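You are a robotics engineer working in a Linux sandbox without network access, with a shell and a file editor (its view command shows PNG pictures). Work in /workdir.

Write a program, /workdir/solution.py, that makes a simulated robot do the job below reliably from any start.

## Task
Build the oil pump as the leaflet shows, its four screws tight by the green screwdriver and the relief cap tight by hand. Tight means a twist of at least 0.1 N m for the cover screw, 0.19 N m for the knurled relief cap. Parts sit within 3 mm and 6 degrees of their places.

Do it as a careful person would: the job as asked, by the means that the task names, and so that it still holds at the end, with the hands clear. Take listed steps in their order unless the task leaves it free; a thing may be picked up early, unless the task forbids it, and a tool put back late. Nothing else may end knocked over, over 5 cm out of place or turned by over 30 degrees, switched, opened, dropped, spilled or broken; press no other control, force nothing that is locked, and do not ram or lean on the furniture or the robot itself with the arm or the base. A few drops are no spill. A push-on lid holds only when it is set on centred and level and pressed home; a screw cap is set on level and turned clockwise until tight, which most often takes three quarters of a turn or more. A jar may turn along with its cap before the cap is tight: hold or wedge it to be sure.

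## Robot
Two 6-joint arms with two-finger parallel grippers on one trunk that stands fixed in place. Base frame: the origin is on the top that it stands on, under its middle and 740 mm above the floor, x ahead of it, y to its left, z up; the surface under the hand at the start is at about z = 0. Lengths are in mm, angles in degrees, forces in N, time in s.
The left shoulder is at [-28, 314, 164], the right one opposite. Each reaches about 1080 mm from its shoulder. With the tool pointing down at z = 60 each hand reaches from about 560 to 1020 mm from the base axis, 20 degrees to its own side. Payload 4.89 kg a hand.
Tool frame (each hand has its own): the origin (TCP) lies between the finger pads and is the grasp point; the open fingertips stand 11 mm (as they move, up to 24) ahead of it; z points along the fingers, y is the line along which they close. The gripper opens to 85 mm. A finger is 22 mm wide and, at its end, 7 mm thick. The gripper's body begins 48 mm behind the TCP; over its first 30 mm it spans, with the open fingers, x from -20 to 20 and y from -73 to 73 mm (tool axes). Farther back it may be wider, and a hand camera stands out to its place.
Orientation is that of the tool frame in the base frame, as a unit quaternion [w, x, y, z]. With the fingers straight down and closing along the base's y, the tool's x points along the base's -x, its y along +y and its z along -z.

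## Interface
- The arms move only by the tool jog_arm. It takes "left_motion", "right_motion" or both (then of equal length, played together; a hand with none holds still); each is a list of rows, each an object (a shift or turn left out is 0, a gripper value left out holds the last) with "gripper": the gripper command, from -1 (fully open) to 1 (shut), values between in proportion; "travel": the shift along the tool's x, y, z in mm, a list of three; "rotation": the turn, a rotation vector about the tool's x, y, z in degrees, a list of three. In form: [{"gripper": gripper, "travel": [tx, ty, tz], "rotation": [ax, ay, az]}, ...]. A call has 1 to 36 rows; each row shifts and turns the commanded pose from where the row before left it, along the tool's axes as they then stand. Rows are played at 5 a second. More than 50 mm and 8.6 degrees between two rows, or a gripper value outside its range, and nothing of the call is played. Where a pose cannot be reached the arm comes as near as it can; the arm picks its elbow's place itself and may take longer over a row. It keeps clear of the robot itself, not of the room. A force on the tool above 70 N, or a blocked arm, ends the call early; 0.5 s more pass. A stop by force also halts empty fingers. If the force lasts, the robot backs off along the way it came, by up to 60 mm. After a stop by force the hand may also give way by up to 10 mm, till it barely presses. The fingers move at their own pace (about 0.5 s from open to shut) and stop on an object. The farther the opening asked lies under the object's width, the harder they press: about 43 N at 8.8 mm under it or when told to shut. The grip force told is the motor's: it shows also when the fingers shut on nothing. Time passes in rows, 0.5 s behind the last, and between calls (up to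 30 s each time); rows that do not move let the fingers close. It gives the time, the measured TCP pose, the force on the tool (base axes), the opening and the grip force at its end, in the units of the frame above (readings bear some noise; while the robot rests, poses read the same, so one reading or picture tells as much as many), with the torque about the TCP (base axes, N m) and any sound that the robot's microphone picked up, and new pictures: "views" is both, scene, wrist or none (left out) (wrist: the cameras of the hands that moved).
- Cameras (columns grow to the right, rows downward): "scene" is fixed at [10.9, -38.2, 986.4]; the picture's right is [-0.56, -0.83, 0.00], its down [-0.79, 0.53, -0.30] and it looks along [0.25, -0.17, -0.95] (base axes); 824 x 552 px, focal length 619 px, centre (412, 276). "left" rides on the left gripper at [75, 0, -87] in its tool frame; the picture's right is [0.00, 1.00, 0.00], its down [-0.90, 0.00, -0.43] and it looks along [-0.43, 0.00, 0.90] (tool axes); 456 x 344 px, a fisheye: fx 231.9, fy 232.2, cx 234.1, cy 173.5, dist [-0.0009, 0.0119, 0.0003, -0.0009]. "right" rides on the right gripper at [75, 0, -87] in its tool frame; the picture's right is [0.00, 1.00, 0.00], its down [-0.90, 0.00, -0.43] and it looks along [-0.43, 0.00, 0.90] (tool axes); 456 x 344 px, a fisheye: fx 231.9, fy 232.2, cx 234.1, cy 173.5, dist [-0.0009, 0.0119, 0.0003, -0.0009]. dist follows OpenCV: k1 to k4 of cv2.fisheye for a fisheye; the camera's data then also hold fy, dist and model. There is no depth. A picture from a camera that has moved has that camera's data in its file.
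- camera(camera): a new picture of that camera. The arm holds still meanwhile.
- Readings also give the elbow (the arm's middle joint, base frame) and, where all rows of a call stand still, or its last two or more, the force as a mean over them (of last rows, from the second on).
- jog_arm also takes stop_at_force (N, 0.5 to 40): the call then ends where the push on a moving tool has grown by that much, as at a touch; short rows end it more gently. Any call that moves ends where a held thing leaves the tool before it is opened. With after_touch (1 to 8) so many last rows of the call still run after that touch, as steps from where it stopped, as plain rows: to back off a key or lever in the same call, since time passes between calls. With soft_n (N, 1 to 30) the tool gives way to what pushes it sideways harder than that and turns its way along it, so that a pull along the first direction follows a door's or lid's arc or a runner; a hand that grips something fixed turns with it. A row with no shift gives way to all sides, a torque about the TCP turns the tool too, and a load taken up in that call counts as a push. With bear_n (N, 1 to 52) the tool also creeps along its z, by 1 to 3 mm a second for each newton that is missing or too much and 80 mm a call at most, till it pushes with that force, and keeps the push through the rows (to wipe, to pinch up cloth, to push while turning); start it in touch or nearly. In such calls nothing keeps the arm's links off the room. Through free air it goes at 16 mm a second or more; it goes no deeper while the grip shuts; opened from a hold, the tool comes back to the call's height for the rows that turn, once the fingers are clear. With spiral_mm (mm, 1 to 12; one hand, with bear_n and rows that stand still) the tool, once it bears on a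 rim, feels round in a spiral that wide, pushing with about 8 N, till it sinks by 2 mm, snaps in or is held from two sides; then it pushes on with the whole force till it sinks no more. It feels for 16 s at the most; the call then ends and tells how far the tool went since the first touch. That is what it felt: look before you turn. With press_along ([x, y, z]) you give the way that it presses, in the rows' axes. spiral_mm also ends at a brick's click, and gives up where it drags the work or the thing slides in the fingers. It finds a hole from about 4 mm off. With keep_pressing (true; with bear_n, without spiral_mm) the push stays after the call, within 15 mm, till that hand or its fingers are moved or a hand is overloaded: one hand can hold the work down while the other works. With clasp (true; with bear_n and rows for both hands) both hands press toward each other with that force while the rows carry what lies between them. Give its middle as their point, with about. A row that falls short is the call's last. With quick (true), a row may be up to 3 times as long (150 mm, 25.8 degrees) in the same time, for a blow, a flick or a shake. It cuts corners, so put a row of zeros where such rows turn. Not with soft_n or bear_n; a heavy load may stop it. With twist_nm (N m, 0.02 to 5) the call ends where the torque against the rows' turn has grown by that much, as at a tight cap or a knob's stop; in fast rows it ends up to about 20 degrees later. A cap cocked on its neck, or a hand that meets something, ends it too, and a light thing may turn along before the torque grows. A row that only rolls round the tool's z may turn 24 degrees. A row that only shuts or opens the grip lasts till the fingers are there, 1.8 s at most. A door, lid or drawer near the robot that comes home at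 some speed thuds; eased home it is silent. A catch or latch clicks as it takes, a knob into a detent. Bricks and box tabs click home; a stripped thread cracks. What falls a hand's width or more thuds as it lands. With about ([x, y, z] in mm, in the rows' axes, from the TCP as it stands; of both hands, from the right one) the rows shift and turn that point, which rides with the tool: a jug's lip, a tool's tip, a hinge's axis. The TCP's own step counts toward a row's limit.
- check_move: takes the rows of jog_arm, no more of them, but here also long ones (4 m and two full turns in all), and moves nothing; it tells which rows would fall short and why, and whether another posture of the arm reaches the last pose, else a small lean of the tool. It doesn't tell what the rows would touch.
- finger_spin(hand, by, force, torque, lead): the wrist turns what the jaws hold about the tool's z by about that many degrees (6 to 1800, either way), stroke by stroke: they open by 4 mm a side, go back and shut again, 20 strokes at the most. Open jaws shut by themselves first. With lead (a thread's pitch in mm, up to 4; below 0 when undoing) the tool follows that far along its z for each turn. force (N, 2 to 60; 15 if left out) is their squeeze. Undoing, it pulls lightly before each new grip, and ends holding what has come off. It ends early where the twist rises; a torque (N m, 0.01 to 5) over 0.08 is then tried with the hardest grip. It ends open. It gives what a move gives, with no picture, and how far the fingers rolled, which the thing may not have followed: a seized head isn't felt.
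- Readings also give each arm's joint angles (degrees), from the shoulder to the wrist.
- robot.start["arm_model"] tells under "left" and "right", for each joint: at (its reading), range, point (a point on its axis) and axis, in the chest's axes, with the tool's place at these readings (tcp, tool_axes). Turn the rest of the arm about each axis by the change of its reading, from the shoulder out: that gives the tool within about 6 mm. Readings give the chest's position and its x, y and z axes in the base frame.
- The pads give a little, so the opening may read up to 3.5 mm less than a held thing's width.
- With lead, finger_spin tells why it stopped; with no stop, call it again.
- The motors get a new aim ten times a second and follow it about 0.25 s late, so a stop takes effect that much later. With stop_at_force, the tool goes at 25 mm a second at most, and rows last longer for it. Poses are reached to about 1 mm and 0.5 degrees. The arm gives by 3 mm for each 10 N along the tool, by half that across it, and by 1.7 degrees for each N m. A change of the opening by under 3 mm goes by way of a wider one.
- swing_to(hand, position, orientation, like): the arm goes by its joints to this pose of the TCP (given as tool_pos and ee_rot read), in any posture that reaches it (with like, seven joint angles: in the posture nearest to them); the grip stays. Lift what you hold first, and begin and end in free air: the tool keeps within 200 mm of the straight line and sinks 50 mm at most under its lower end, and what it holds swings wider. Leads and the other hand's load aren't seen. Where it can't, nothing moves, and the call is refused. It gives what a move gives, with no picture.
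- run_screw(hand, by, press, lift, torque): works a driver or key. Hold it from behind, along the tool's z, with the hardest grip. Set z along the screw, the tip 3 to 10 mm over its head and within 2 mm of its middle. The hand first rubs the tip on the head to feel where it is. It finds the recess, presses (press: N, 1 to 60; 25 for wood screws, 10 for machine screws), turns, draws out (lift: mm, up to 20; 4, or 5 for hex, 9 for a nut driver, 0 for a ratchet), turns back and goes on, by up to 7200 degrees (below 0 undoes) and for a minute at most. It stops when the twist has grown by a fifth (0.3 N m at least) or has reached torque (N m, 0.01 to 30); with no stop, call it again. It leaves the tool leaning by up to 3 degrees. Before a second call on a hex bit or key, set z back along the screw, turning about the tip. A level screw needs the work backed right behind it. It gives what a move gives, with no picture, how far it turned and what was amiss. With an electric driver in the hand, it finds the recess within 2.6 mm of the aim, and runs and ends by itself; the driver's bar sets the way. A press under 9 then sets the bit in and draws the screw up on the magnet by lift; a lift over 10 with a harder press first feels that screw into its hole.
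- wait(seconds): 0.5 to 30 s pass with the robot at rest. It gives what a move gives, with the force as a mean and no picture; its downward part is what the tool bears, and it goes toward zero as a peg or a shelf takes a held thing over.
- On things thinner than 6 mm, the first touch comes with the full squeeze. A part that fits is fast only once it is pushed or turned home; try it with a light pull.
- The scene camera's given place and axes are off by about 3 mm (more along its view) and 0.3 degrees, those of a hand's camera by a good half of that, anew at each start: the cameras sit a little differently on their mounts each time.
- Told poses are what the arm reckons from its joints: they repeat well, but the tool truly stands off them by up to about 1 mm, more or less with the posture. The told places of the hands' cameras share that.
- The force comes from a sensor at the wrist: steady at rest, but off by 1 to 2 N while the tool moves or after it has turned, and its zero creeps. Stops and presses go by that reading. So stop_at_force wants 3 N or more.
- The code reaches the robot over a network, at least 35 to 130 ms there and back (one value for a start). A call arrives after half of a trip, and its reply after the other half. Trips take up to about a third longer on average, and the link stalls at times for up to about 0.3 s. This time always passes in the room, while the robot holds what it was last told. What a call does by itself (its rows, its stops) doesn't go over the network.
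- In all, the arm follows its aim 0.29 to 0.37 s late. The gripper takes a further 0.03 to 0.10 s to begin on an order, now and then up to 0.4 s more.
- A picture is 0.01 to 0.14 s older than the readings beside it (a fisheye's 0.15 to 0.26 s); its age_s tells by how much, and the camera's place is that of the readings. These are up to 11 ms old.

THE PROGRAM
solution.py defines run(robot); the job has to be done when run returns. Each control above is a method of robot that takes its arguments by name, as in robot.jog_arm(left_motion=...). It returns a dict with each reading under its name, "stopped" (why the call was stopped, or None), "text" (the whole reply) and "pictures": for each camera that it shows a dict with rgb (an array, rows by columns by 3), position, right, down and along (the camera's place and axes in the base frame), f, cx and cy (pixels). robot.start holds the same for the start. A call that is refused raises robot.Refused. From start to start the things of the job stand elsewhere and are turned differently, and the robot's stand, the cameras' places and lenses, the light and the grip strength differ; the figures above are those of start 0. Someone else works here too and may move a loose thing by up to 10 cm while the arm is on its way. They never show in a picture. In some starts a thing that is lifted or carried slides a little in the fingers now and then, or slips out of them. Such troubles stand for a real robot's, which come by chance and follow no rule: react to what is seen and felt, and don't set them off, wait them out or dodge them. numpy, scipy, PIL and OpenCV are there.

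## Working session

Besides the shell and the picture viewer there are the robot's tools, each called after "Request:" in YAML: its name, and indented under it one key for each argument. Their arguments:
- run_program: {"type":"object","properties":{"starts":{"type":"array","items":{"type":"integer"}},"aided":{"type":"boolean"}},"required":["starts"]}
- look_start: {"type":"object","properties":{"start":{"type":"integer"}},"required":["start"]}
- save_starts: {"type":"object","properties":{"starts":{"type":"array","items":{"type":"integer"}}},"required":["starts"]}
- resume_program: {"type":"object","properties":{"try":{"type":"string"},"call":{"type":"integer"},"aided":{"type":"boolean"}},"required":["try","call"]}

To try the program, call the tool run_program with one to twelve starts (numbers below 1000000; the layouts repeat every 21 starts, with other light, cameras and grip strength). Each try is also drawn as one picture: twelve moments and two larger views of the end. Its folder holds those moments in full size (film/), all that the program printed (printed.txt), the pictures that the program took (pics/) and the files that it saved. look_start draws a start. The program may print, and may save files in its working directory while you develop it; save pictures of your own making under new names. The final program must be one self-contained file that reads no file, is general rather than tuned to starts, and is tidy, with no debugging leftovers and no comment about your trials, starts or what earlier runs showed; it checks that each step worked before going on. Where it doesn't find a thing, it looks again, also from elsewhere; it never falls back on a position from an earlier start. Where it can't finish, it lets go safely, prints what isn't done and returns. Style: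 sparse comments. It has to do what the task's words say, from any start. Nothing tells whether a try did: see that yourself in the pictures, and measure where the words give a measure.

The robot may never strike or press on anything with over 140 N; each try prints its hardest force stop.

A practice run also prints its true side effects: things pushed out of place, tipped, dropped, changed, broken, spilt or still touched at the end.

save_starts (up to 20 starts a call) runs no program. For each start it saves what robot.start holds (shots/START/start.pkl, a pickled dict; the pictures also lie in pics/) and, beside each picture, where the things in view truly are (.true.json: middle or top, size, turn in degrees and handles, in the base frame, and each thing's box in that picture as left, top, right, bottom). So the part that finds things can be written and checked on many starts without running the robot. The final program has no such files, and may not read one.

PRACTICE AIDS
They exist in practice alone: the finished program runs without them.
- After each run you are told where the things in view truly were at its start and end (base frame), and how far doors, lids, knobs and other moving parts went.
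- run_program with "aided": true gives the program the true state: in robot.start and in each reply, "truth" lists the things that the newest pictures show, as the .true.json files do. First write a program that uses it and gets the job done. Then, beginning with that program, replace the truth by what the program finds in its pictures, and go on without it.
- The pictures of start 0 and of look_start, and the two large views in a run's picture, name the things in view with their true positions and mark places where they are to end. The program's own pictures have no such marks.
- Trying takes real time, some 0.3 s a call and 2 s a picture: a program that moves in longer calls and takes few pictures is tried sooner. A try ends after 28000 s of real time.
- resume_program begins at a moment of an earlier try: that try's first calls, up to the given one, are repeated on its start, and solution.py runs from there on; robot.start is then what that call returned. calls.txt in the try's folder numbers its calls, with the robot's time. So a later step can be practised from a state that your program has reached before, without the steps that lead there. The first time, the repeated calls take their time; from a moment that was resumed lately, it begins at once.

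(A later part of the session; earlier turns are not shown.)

View /workdir/runs/032_start41/film.png

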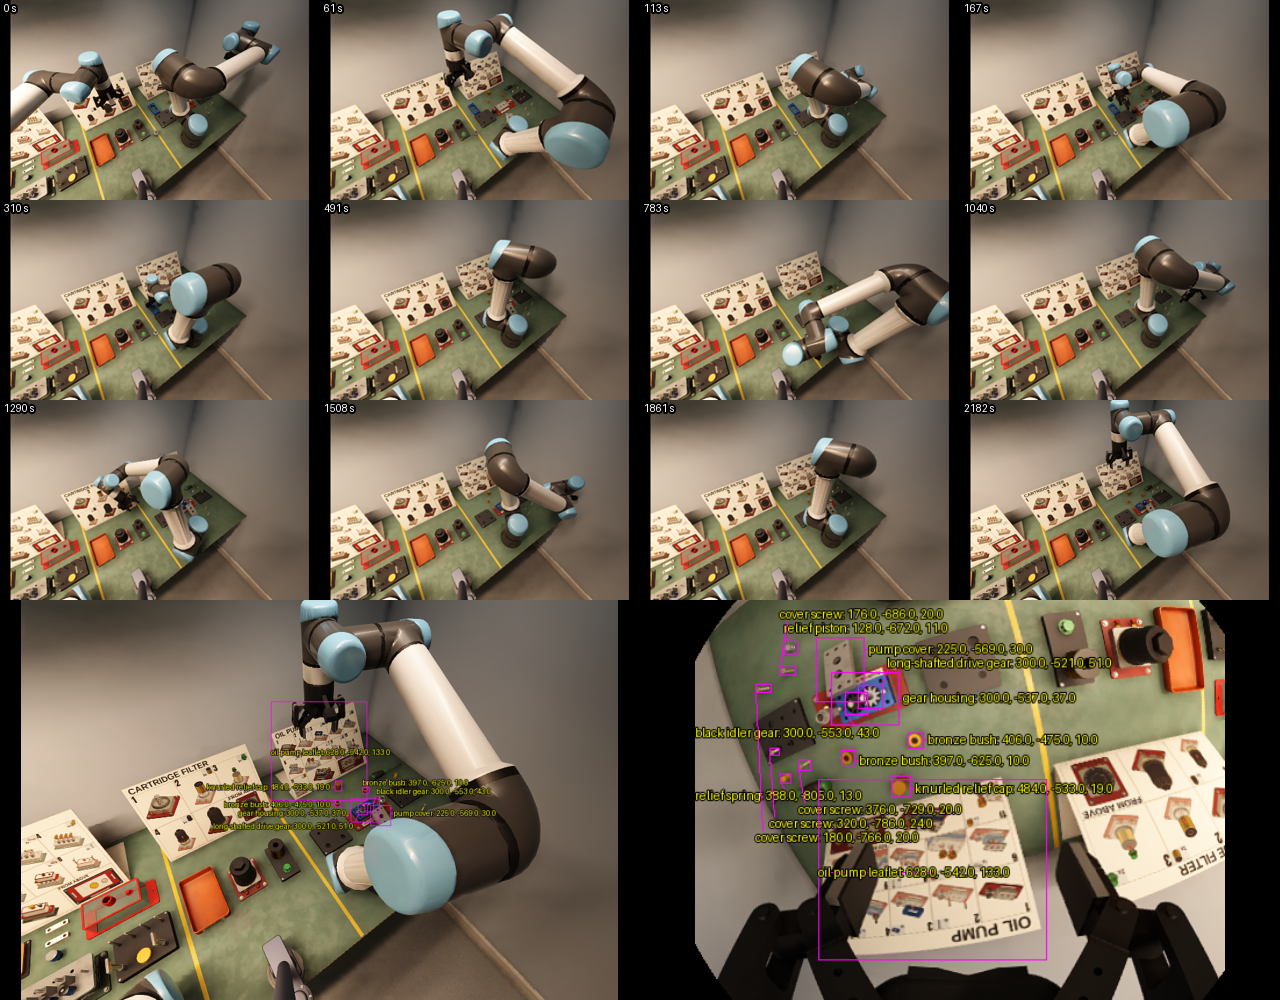

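View /workdir/runs/032_start47/film.png

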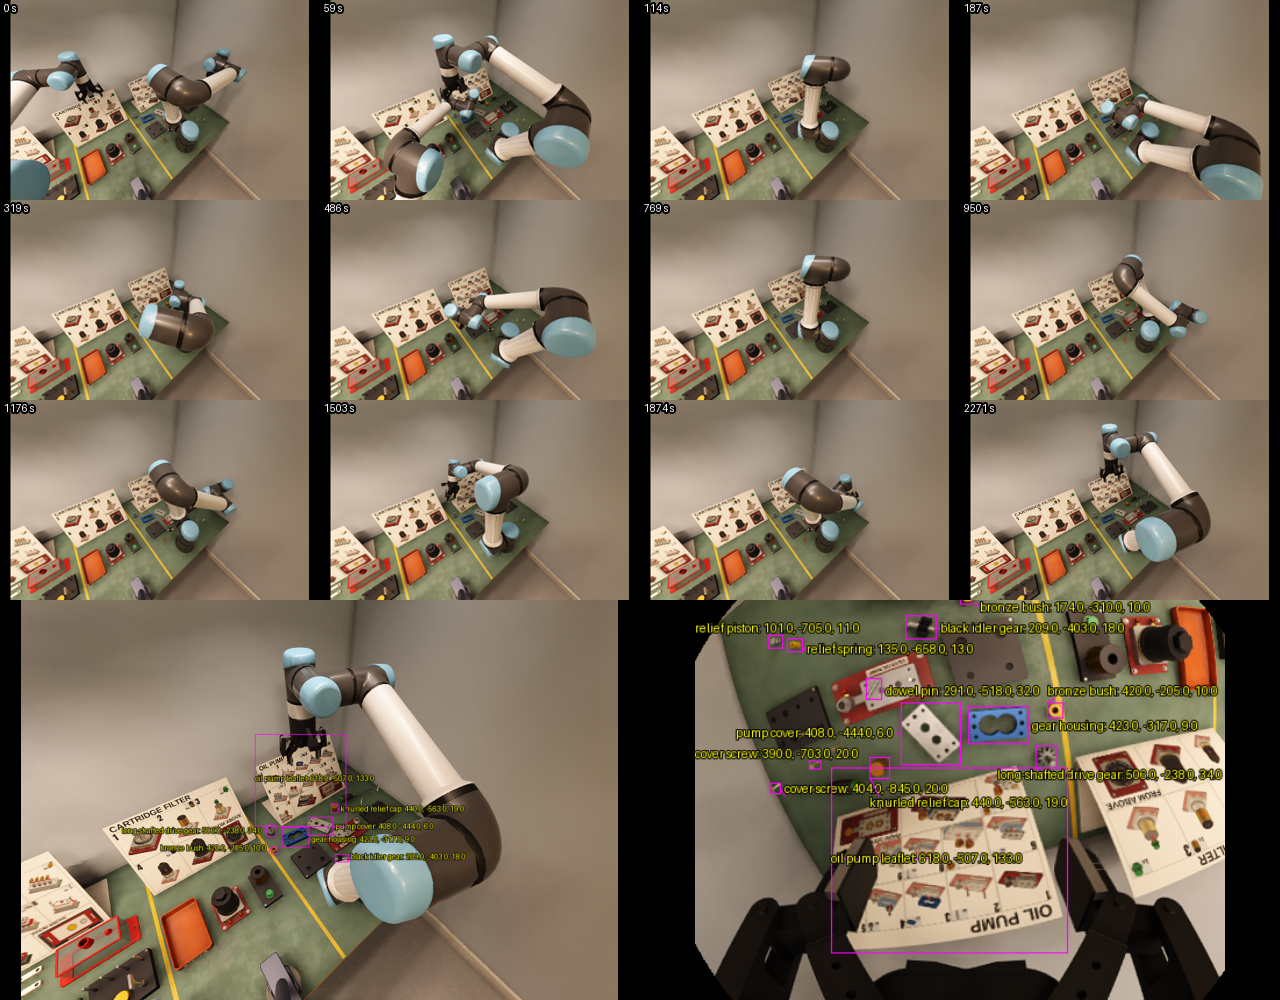

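View /workdir/runs/032_start50/film.png

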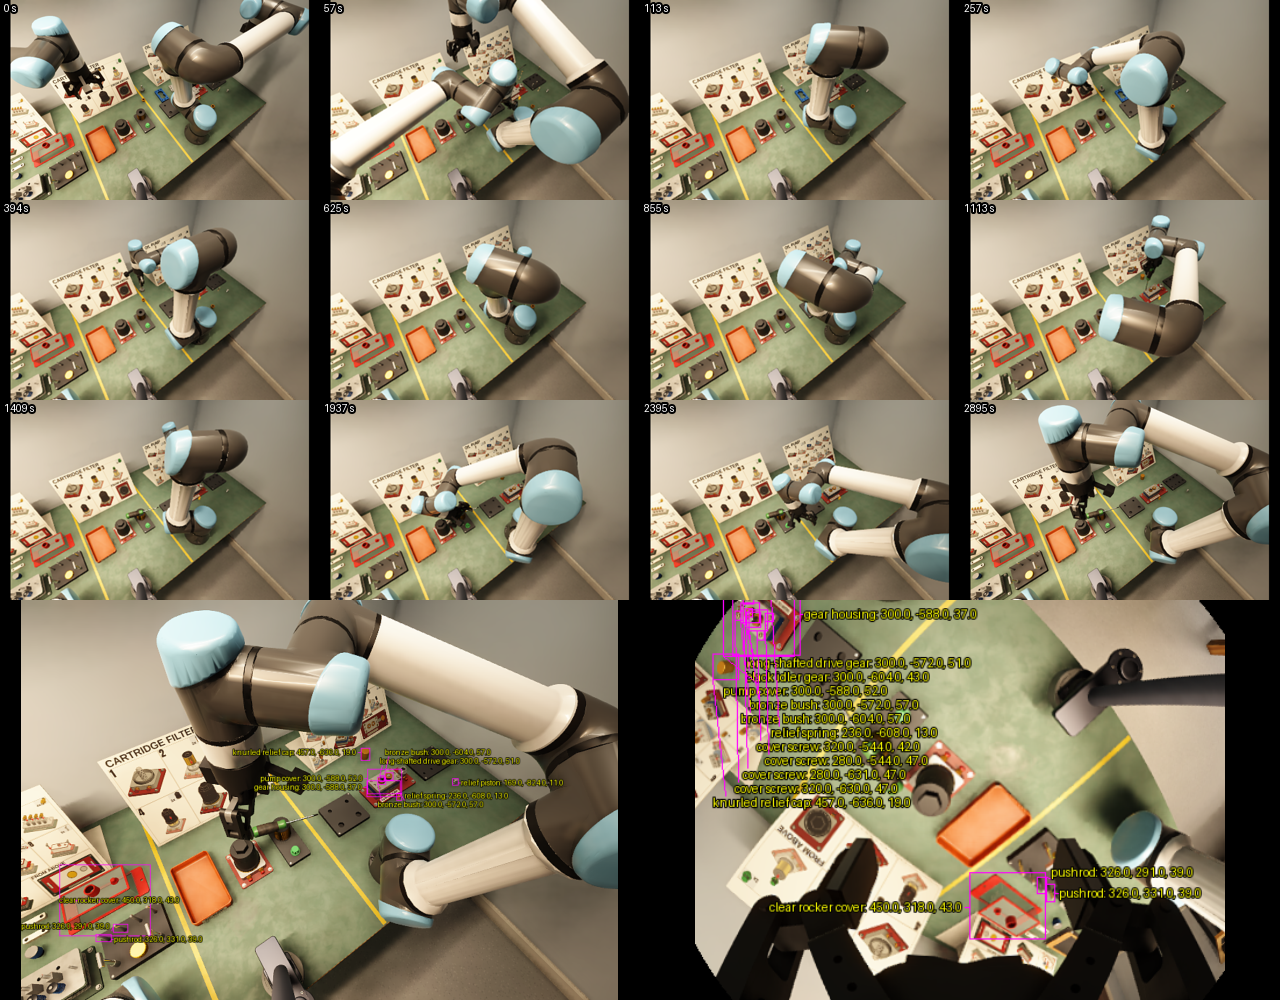

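```bash
cd /workdir; ls runs/032_start41 runs/032_start41/pics | head -30; ls runs/032_start41/pics | wc -l; cat runs/032_start41/pics/$(ls runs/032_start41/pics | grep json | sed -n 50p); head -5 runs/032_start41/calls.txt
```

```text
runs/032_start41:
calls.txt
film
film.png
pics
printed.txt
solution.py

runs/032_start41/pics:
000_left.json
000_left.png
000_right.json
000_right.png
000_scene.json
000_scene.png
003_right.json
003_right.png
007_right.json
007_right.png
011_right.json
011_right.png
015_right.json
015_right.png
020_left.json
020_left.png
026_left.json
026_left.png
032_left.json
032_left.png
037_left.json
676
{"position": [570.3, -672.7, 239.1], "right": [0.0048, -0.9057, 0.4239], "down": [-0.9038, 0.1775, 0.3893], "along": [-0.4279, -0.385, -0.8177], "f": 231.9, "cx": 234.1, "cy": 173.5, "fy": 232.2, "dist": [-0.0009, 0.0119, 0.0003, -0.0009], "model": "fisheye", "age_s": 0.254}1 2.7 s jog_arm
2 3.7 s wait
3 3.8 s camera
4 8.0 s jog_arm
5 9.0 s wait
```

```bash
cd /workdir; for s in 41 47 50; do echo == $s; grep camera runs/032_start$s/calls.txt | awk '{printf "%s(%d) ", $1,$2}' | cut -c1-1500; echo; done
```

```text
== 41
3(3) 6(9) 9(15) 12(20) 16(28) 21(38) 26(45) 30(50) 35(67) 38(72) 41(78) 44(81) 47(85) 50(88) 53(95) 56(101) 59(105) 63(111) 67(117) 70(125) 73(128) 76(133) 79(138) 82(141) 85(145) 88(149) 91(155) 94(159) 97(164) 100(167) 103(170) 106(175) 109(182) 112(186) 116(191) 121(229) 129(240) 146(268) 154(279) 172(307) 180(321) 197(351) 205(362) 222(389) 231(401) 258(446) 266(460) 277(475) 280(482) 283(487) 286(492) 289(496) 292(508) 295(515) 298(520) 301(526) 304(533) 307(540) 310(543) 313(549) 316(553) 320(561) 323(565) 326(568) 329(571) 332(578) 335(582) 338(587) 342(593) 345(596) 348(600) 351(606) 355(611) 358(614) 361(620) 364(623) 367(627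) 370(630) 373(667) 376(674) 379(681) 382(684) 385(691) 388(698) 391(701) 394(707) 397(711) 401(719) 404(724) 407(728) 411(734) 414(740) 417(743) 420(746) 423(751) 426(757) 429(761) 432(766) 436(770) 439(774) 442(778) 445(783) 448(787) 451(792) 454(823) 457(828) 460(834) 463(838) 466(841) 469(845) 472(852) 475(858) 478(862) 481(868) 484(871) 487(876) 490(880) 493(885) 496(888) 499(892) 502(898) 505(902) 508(906) 511(911) 514(916) 517(922) 520(927) 523(930) 526(935) 529(940) 532(944) 535(948) 538(954) 541(988) 544(993) 547(999) 550(1002) 553(1006) 556(1010) 559(1017) 562(1023) 565(1027) 568(1032) 571(1036) 574(1040) 577(1044) 580(1047) 583(1052) 586(1058) 589(1065) 592(1068) 595(1075) 598(1079) 601(1083) 604(1091) 607(1094) 610(1099) 613(1103) 616(1108) 619(1112) 622(1117) 625(1121) 631(1161) 634(1166) 637(1172) 640(1175) 643(1178) 646(1182) 649(1

== 47
3(4) 6(9) 9(15) 12(20) 17(32) 22(42) 28(56) 32(66) 38(85) 41(94) 44(101) 47(105) 50(108) 54(115) 57(122) 60(128) 63(132) 68(138) 71(143) 74(149) 77(153) 81(159) 84(162) 87(168) 90(173) 93(178) 96(182) 99(188) 102(191) 105(199) 108(202) 111(207) 114(212) 117(216) 120(221) 123(224) 128(265) 136(276) 153(304) 161(315) 175(337) 178(344) 181(349) 184(354) 187(357) 190(365) 193(374) 196(381) 199(385) 202(389) 206(394) 209(401) 212(407) 215(411) 218(417) 221(420) 224(426) 227(430) 231(437) 234(442) 237(445) 240(450) 243(454) 246(457) 249(461) 252(465) 255(469) 260(481) 263(487) 266(490) 269(494) 272(500) 275(503) 278(508) 281(512) 284(548) 287(556) 290(562) 293(567) 296(575) 299(581) 302(584) 305(591) 308(596) 311(600) 314(605) 317(609) 320(612) 323(616) 327(624) 330(629) 333(633) 336(638) 339(641) 343(649) 346(656) 349(660) 352(666) 355(671) 358(675) 361(680) 364(684) 368(692) 372(697) 376(737) 379(746) 382(752) 385(757) 388(760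) 392(770) 395(777) 398(783) 401(787) 404(792) 407(796) 410(801) 413(806) 416(811) 419(818) 422(822) 425(827) 428(833) 431(837) 434(843) 437(849) 440(852) 443(856) 447(864) 450(867) 453(873) 456(876) 459(882) 462(888) 465(891) 469(897) 473(902) 477(942) 480(951) 483(958) 486(962) 489(966) 493(972) 496(980) 499(986) 502(990) 505(996) 508(999) 511(1005) 514(1009) 517(1015) 520(1022) 523(1027) 526(1032) 529(1038) 532(1042) 535(1048) 538(1054) 541(1057) 544(1061) 548(1069) 551(1075) 554(1079) 557(1083) 560(1088) 563(1095) 566(1098) 569(1104) 572(1110) 576(1117) 

== 50
3(3) 6(8) 9(13) 12(18) 16(27) 20(35) 23(39) 27(44) 35(72) 38(76) 41(83) 44(86) 47(90) 50(93) 53(100) 56(107) 59(111) 63(117) 67(123) 70(130) 73(134) 76(138) 79(141) 82(146) 85(150) 88(156) 91(159) 94(164) 97(169) 100(174) 103(180) 106(184) 110(192) 113(199) 116(203) 119(208) 122(211) 125(216) 130(225) 136(265) 144(277) 161(304) 169(315) 187(347) 195(362) 212(392) 220(404) 236(432) 239(437) 242(443) 245(446) 248(450) 251(454) 254(461) 257(468) 260(472) 263(477) 266(481) 269(486) 272(490) 275(493) 278(498) 281(502) 284(510) 287(515) 291(520) 294(523) 297(527) 300(530) 303(536) 306(542) 309(545) 312(550) 315(555) 318(560) 324(599) 332(610) 352(644) 361(658) 380(692) 388(705) 406(737) 414(749) 431(779) 439(790) 457(822) 465(834) 485(871) 493(882) 510(913) 518(926) 535(954) 549(980) 568(1012) 572(1019) 575(1023) 578(1027) 581(1032) 586(1046) 600(1170) 604(1177) 607(1181) 610(1186) 613(1190) 618(1204) 629(1279) 633(1286) 636(1291) 639(1295) 645(1304) 648(1310) 652(1320) 655(1326) 658(1329) 661(1338) 664(1343) 667(1350) 670(1354) 673(1357) 676(1361) 679(1368) 682(1375) 685(1379) 688(1384) 691(1388) 694(1393) 697(1397) 700(1401) 703(1406) 706(1410) 709(1417) 712(1422) 716(1427) 719(1430) 722(1434) 725(1438) 728(1443)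 731(1449) 734(1453) 737(1458) 740(1463) 743(1468) 747(1498) 750(1502) 753(1509) 756(1513) 759(1517) 762(1521) 765(1528) 768(1534) 771(1538) 774(1543) 777(1547) 780(1552) 783(1556) 786(1559) 789(1564) 792(1568) 795(1576) 798(1581) 802(1586) 805(1589) 808(1593) 811(1597) 8
```

```bash
cd /workdir; cat > /tmp/sheet.py <<'E'
import sys,glob,cv2,numpy as np
run=sys.argv[1];ims=[]
for n in sys.argv[2:]:
    f=glob.glob(f'/workdir/runs/{run}/pics/{int(n):03d}_*.png')[0]
    im=cv2.resize(cv2.imread(f),None,fx=1.5,fy=1.5,interpolation=cv2.INTER_CUBIC);cv2.putText(im,f.split('/')[-1],(5,20),0,.6,(0,255,255),2);ims.append(im)
while len(ims)%2: ims.append(ims[0]*0)
cv2.imwrite('/tmp/o.png',np.vstack([np.hstack(ims[i:i+2]) for i in range(0,len(ims),2)]))
E
python3 /tmp/sheet.py 032_start41 258 266 277 280 283 286; cp /tmp/o.png /tmp/o41.png; sed -n 255,278p runs/032_start41/calls.txt | tr '\n' ';'; python3 /tmp/sheet.py 032_start47 153 161 175 178 181 184; cp /tmp/o.png /tmp/o47.png; echo; sed -n 134,176p runs/032_start47/calls.txt | tr '\n' ';'
```

```text
255 443.8 s jog_arm;256 445.3 s jog_arm;257 446.4 s wait;258 446.4 s camera;259 449.0 s jog_arm;260 451.5 s jog_arm;261 453.4 s jog_arm;262 454.2 s jog_arm;263 456.1 s jog_arm;264 459.2 s jog_arm;265 460.3 s wait;266 460.4 s camera;267 461.6 s jog_arm;268 463.2 s jog_arm;269 465.2 s jog_arm;270 467.5 s jog_arm;271 468.2 s jog_arm;272 469.5 s jog_arm;273 470.3 s jog_arm;274 472.9 s jog_arm;275 474.6 s jog_arm;276 475.7 s wait;277 475.7 s camera;278 481.0 s jog_arm;
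134 275.7 s jog_arm;135 276.8 s wait;136 276.9 s camera;137 280.3 s jog_arm;138 282.1 s jog_arm;139 285.8 s jog_arm;140 286.7 s jog_arm;141 288.1 s jog_arm;142 289.4 s jog_arm;143 290.3 s jog_arm;144 291.4 s jog_arm;145 292.8 s jog_arm;146 296.4 s jog_arm;147 297.5 s jog_arm;148 298.5 s jog_arm;149 299.8 s jog_arm;150 302.1 s jog_arm;151 303.4 s jog_arm;152 304.5 s wait;153 304.6 s camera;154 306.1 s jog_arm;155 308.6 s jog_arm;156 309.9 s jog_arm;157 311.0 s jog_arm;158 312.7 s jog_arm;159 314.6 s jog_arm;160 315.6 s wait;161 315.8 s camera;162 319.1 s jog_arm;163 320.0 s jog_arm;164 321.4 s jog_arm;165 322.7 s jog_arm;166 323.6 s jog_arm;167 324.8 s jog_arm;168 326.1 s jog_arm;169 329.8 s jog_arm;170 330.9 s jog_arm;171 331.9 s jog_arm;172 334.6 s jog_arm;173 336.4 s jog_arm;174 337.5 s wait;175 337.6 s camera;176 342.8 s jog_arm;Traceback (most recent call last):
  File "/tmp/sheet.py", line 4, in <module>
    f=glob.glob(f'/workdir/runs/{run}/pics/{int(n):03d}_*.png')[0]
      ~~~~~~~~~~~~~~~~~~~~~~~~~~~~~~~~~~~~~~~~~~~~~~~~~~~~~~~~~^^^
IndexError: list index out of range
Traceback (most recent call last):
  File "/tmp/sheet.py", line 4, in <module>
    f=glob.glob(f'/workdir/runs/{run}/pics/{int(n):03d}_*.png')[0]
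      ~~~~~~~~~~~~~~~~~~~~~~~~~~~~~~~~~~~~~~~~~~~~~~~~~~~~~~~~~^^^
IndexError: list index out of range
```

View /tmp/o41.png

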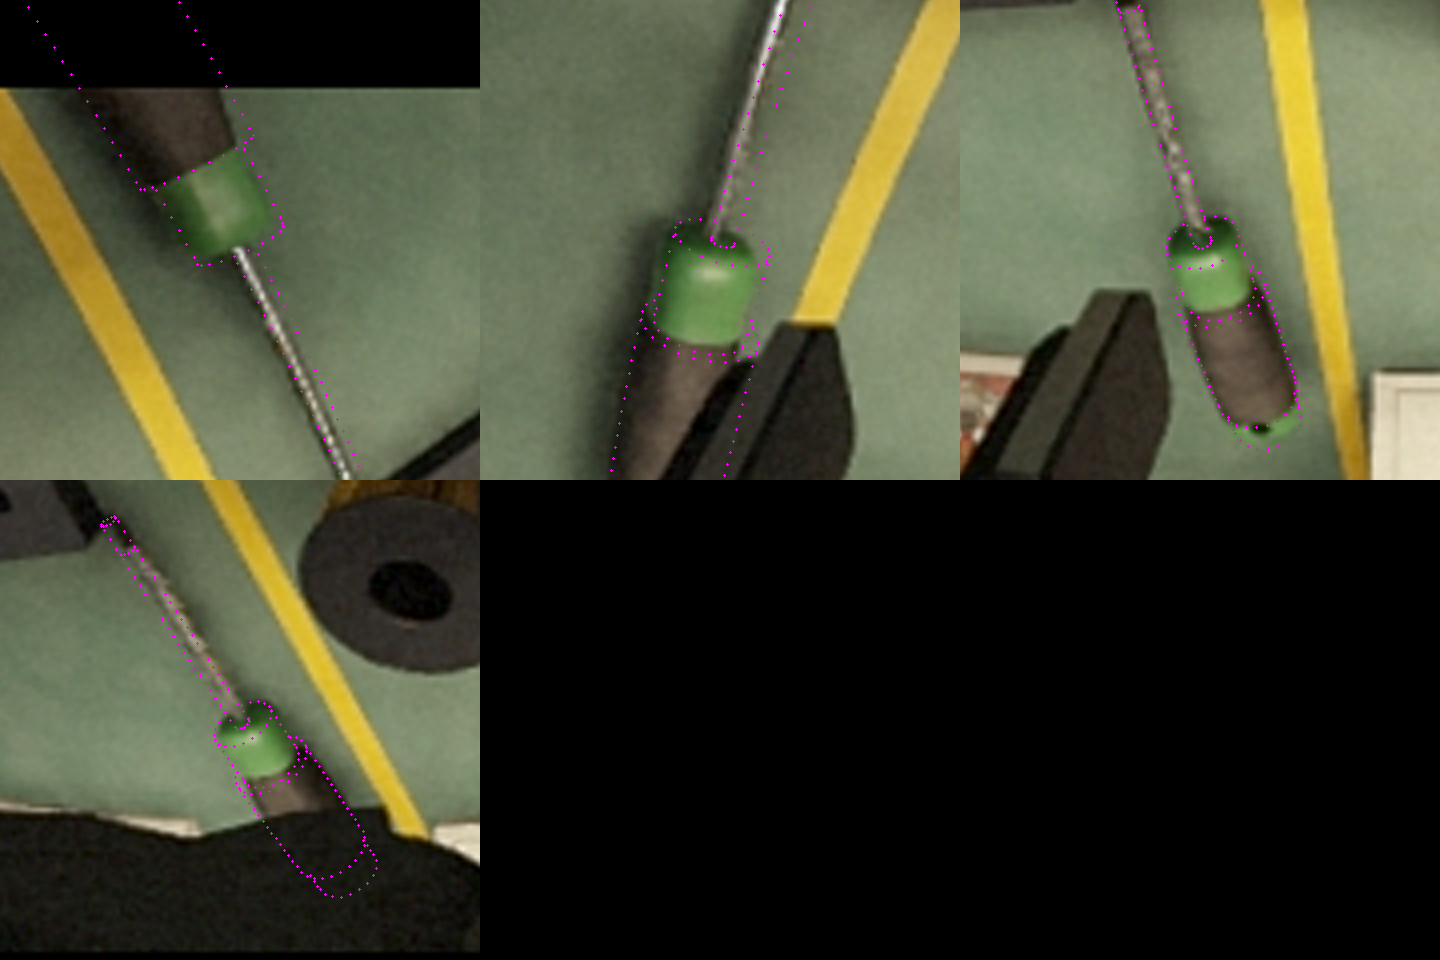

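View /tmp/o47.png

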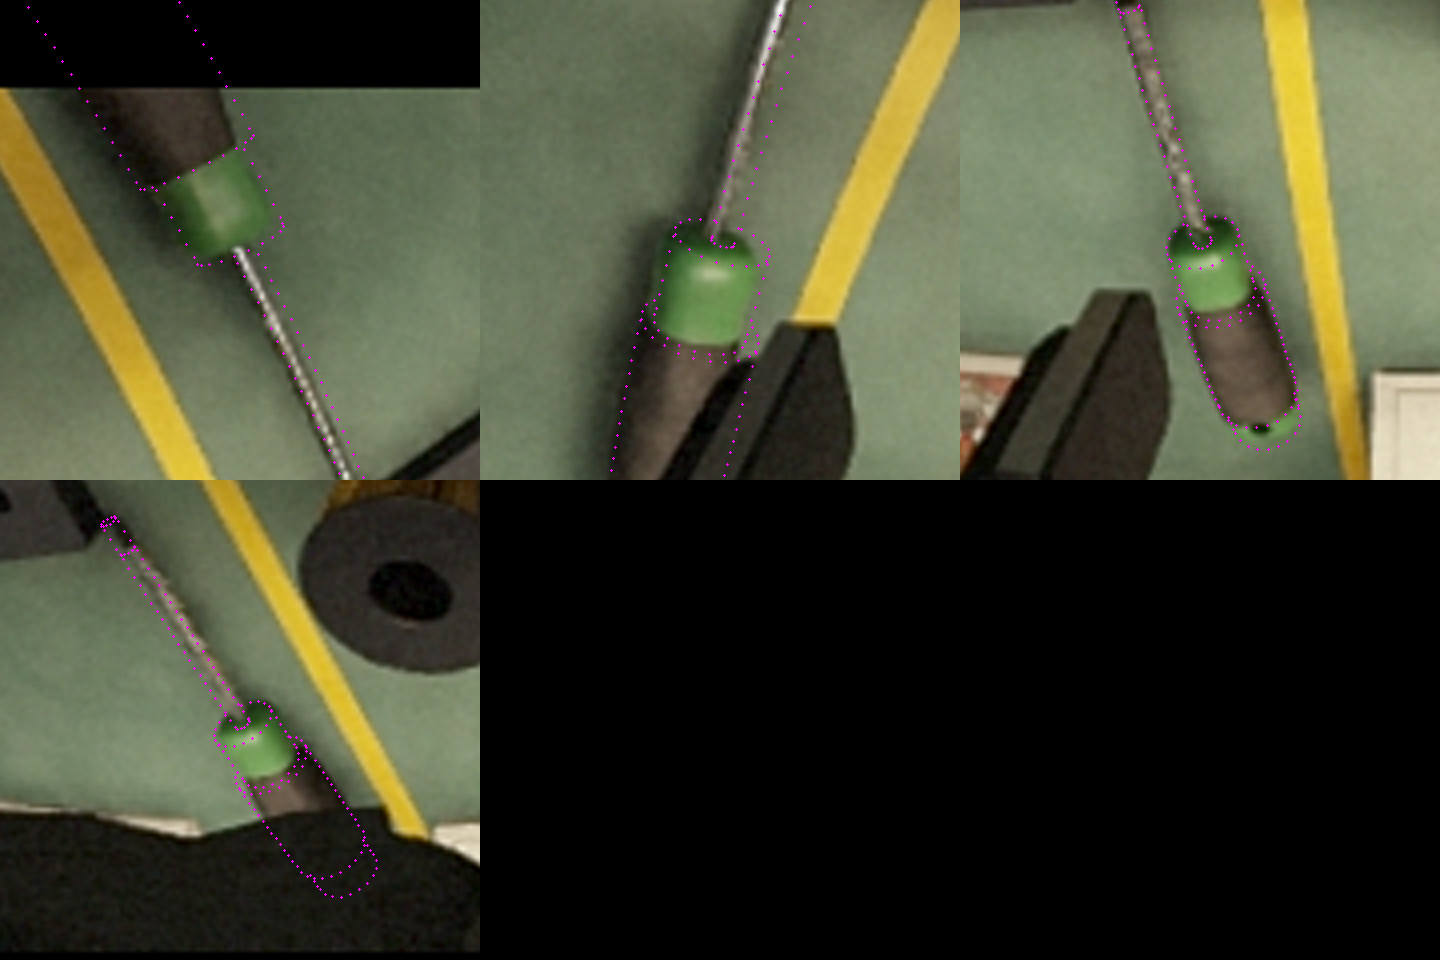

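```bash
cd /workdir; ls runs/032_start41/pics/*.png | xargs -n1 basename | sed -n 30,60p | tr '\n' ' '; echo; ls runs/032_start47/pics/*.png | xargs -n1 basename | sed -n 35,55p | tr '\n' ' '; echo;  ls runs/032_start50/pics/*.png | xargs -n1 basename | sed -n 85,115p | tr '\n' ' '
```

```text
1009_right.png 1012_right.png 1016_right.png 1019_right.png 101_right.png 1022_right.png 1025_right.png 1028_right.png 1031_right.png 1034_right.png 1037_right.png 1043_right.png 1046_right.png 1049_right.png 104_right.png 1052_right.png 1055_right.png 1058_right.png 1062_right.png 1065_right.png 1068_right.png 1071_right.png 1074_right.png 1077_right.png 1080_right.png 1083_right.png 1086_right.png 1089_right.png 108_right.png 1092_right.png 1095_right.png 
102_right.png 1031_right.png 1034_right.png 1037_right.png 1040_right.png 1043_right.png 1047_right.png 1050_right.png 1053_right.png 1056_right.png 105_right.png 1060_right.png 1063_right.png 1067_right.png 1070_right.png 1073_right.png 1076_right.png 1079_right.png 1083_right.png 1087_right.png 1090_right.png 
116_right.png 1172_right.png 1175_right.png 1179_right.png 1182_right.png 1185_right.png 1188_right.png 1191_right.png 1194_right.png 1197_right.png 119_right.png 1200_right.png 1203_right.png 1206_right.png 1209_right.png 1212_right.png 1216_right.png 1219_right.png 1222_right.png 1225_right.png 1228_right.png 1231_right.png 1234_right.png 1237_right.png 123_right.png 1240_right.png 1243_right.png 1249_right.png 1252_right.png 1255_right.png 1258_right.png 
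```

```bash
cd /workdir; for s in 41 47 50; do ls runs/032_start$s/pics/*.png | xargs -n1 basename | sort -n | sed -n 36,125p | sed 's/.png//' | tr '\n' ' '; echo; echo; done
```

```text
132_right 135_right 139_right 145_right 154_right 173_right 182_right 201_right 210_right 229_right 237_right 255_right 265_right 294_right 302_right 314_right 317_right 320_right 324_right 327_right 330_right 333_right 337_right 340_right 343_right 346_right 349_right 353_right 356_right 360_right 363_right 366_right 369_right 373_right 376_right 379_right 383_right 386_right 389_right 392_right 397_right 400_right 403_right 406_right 409_right 412_right 416_right 419_right 422_right 425_right 428_right 431_right 434_right 438_right 441_right 445_right 448_right 451_right 455_right 458_right 462_right 465_right 468_right 471_right 474_right 477_right 481_right 484_right 487_right 491_right 494_right 497_right 500_right 504_right 507_right 510_right 513_right 516_right 519_right 522_right 525_right 528_right 532_right 535_right 538_right 541_right 544_right 547_right 550_right 553_right 

140_right 143_right 146_right 150_right 156_right 165_right 184_right 192_right 208_right 211_right 214_right 218_right 221_right 224_right 228_right 231_right 234_right 237_right 242_right 245_right 248_right 251_right 255_right 258_right 261_right 264_right 268_right 272_right 275_right 278_right 281_right 284_right 288_right 291_right 294_right 299_right 303_right 306_right 309_right 312_right 315_right 318_right 322_right 326_right 329_right 332_right 335_right 338_right 342_right 345_right 348_right 351_right 354_right 357_right 360_right 364_right 367_right 371_right 374_right 377_right 380_right 383_right 388_right 391_right 394_right 397_right 400_right 403_right 406_right 410_right 414_right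 418_right 423_right 426_right 429_right 432_right 435_right 440_right 443_right 446_right 449_right 452_right 455_right 458_right 461_right 465_right 468_right 471_right 474_right 477_right 

135_right 138_right 142_right 145_right 148_right 152_right 157_right 164_right 173_right 192_right 200_right 220_right 229_right 247_right 256_right 273_right 277_right 280_right 283_right 286_right 289_right 293_right 296_right 299_right 302_right 305_right 309_right 312_right 315_right 318_right 321_right 324_right 328_right 332_right 335_right 338_right 341_right 344_right 348_right 351_right 354_right 357_right 360_right 367_right 375_right 396_right 406_right 425_right 434_right 453_right 461_right 479_right 487_right 506_right 514_right 535_right 543_right 561_right 569_right 587_right 601_left 621_left 625_left 628_left 631_left 634_left 639_right 654_left 659_left 662_left 665_left 668_left 673_right 685_left 689_left 692_left 695_left 701_right 704_right 708_right 711_right 714_right 718_right 721_right 724_right 727_right 730_right 733_right 736_right 739_right 
```

```bash
cd /workdir; python3 /tmp/sheet.py 032_start41 294 302 314 317 320 324 && cp /tmp/o.png /tmp/o41.png; python3 /tmp/sheet.py 032_start47 184 192 208 211 214 218 && cp /tmp/o.png /tmp/o47.png;  python3 /tmp/sheet.py 032_start50 673 685 689 692 695 701 && cp /tmp/o.png /tmp/o50.png
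```

```text
(no output)
```

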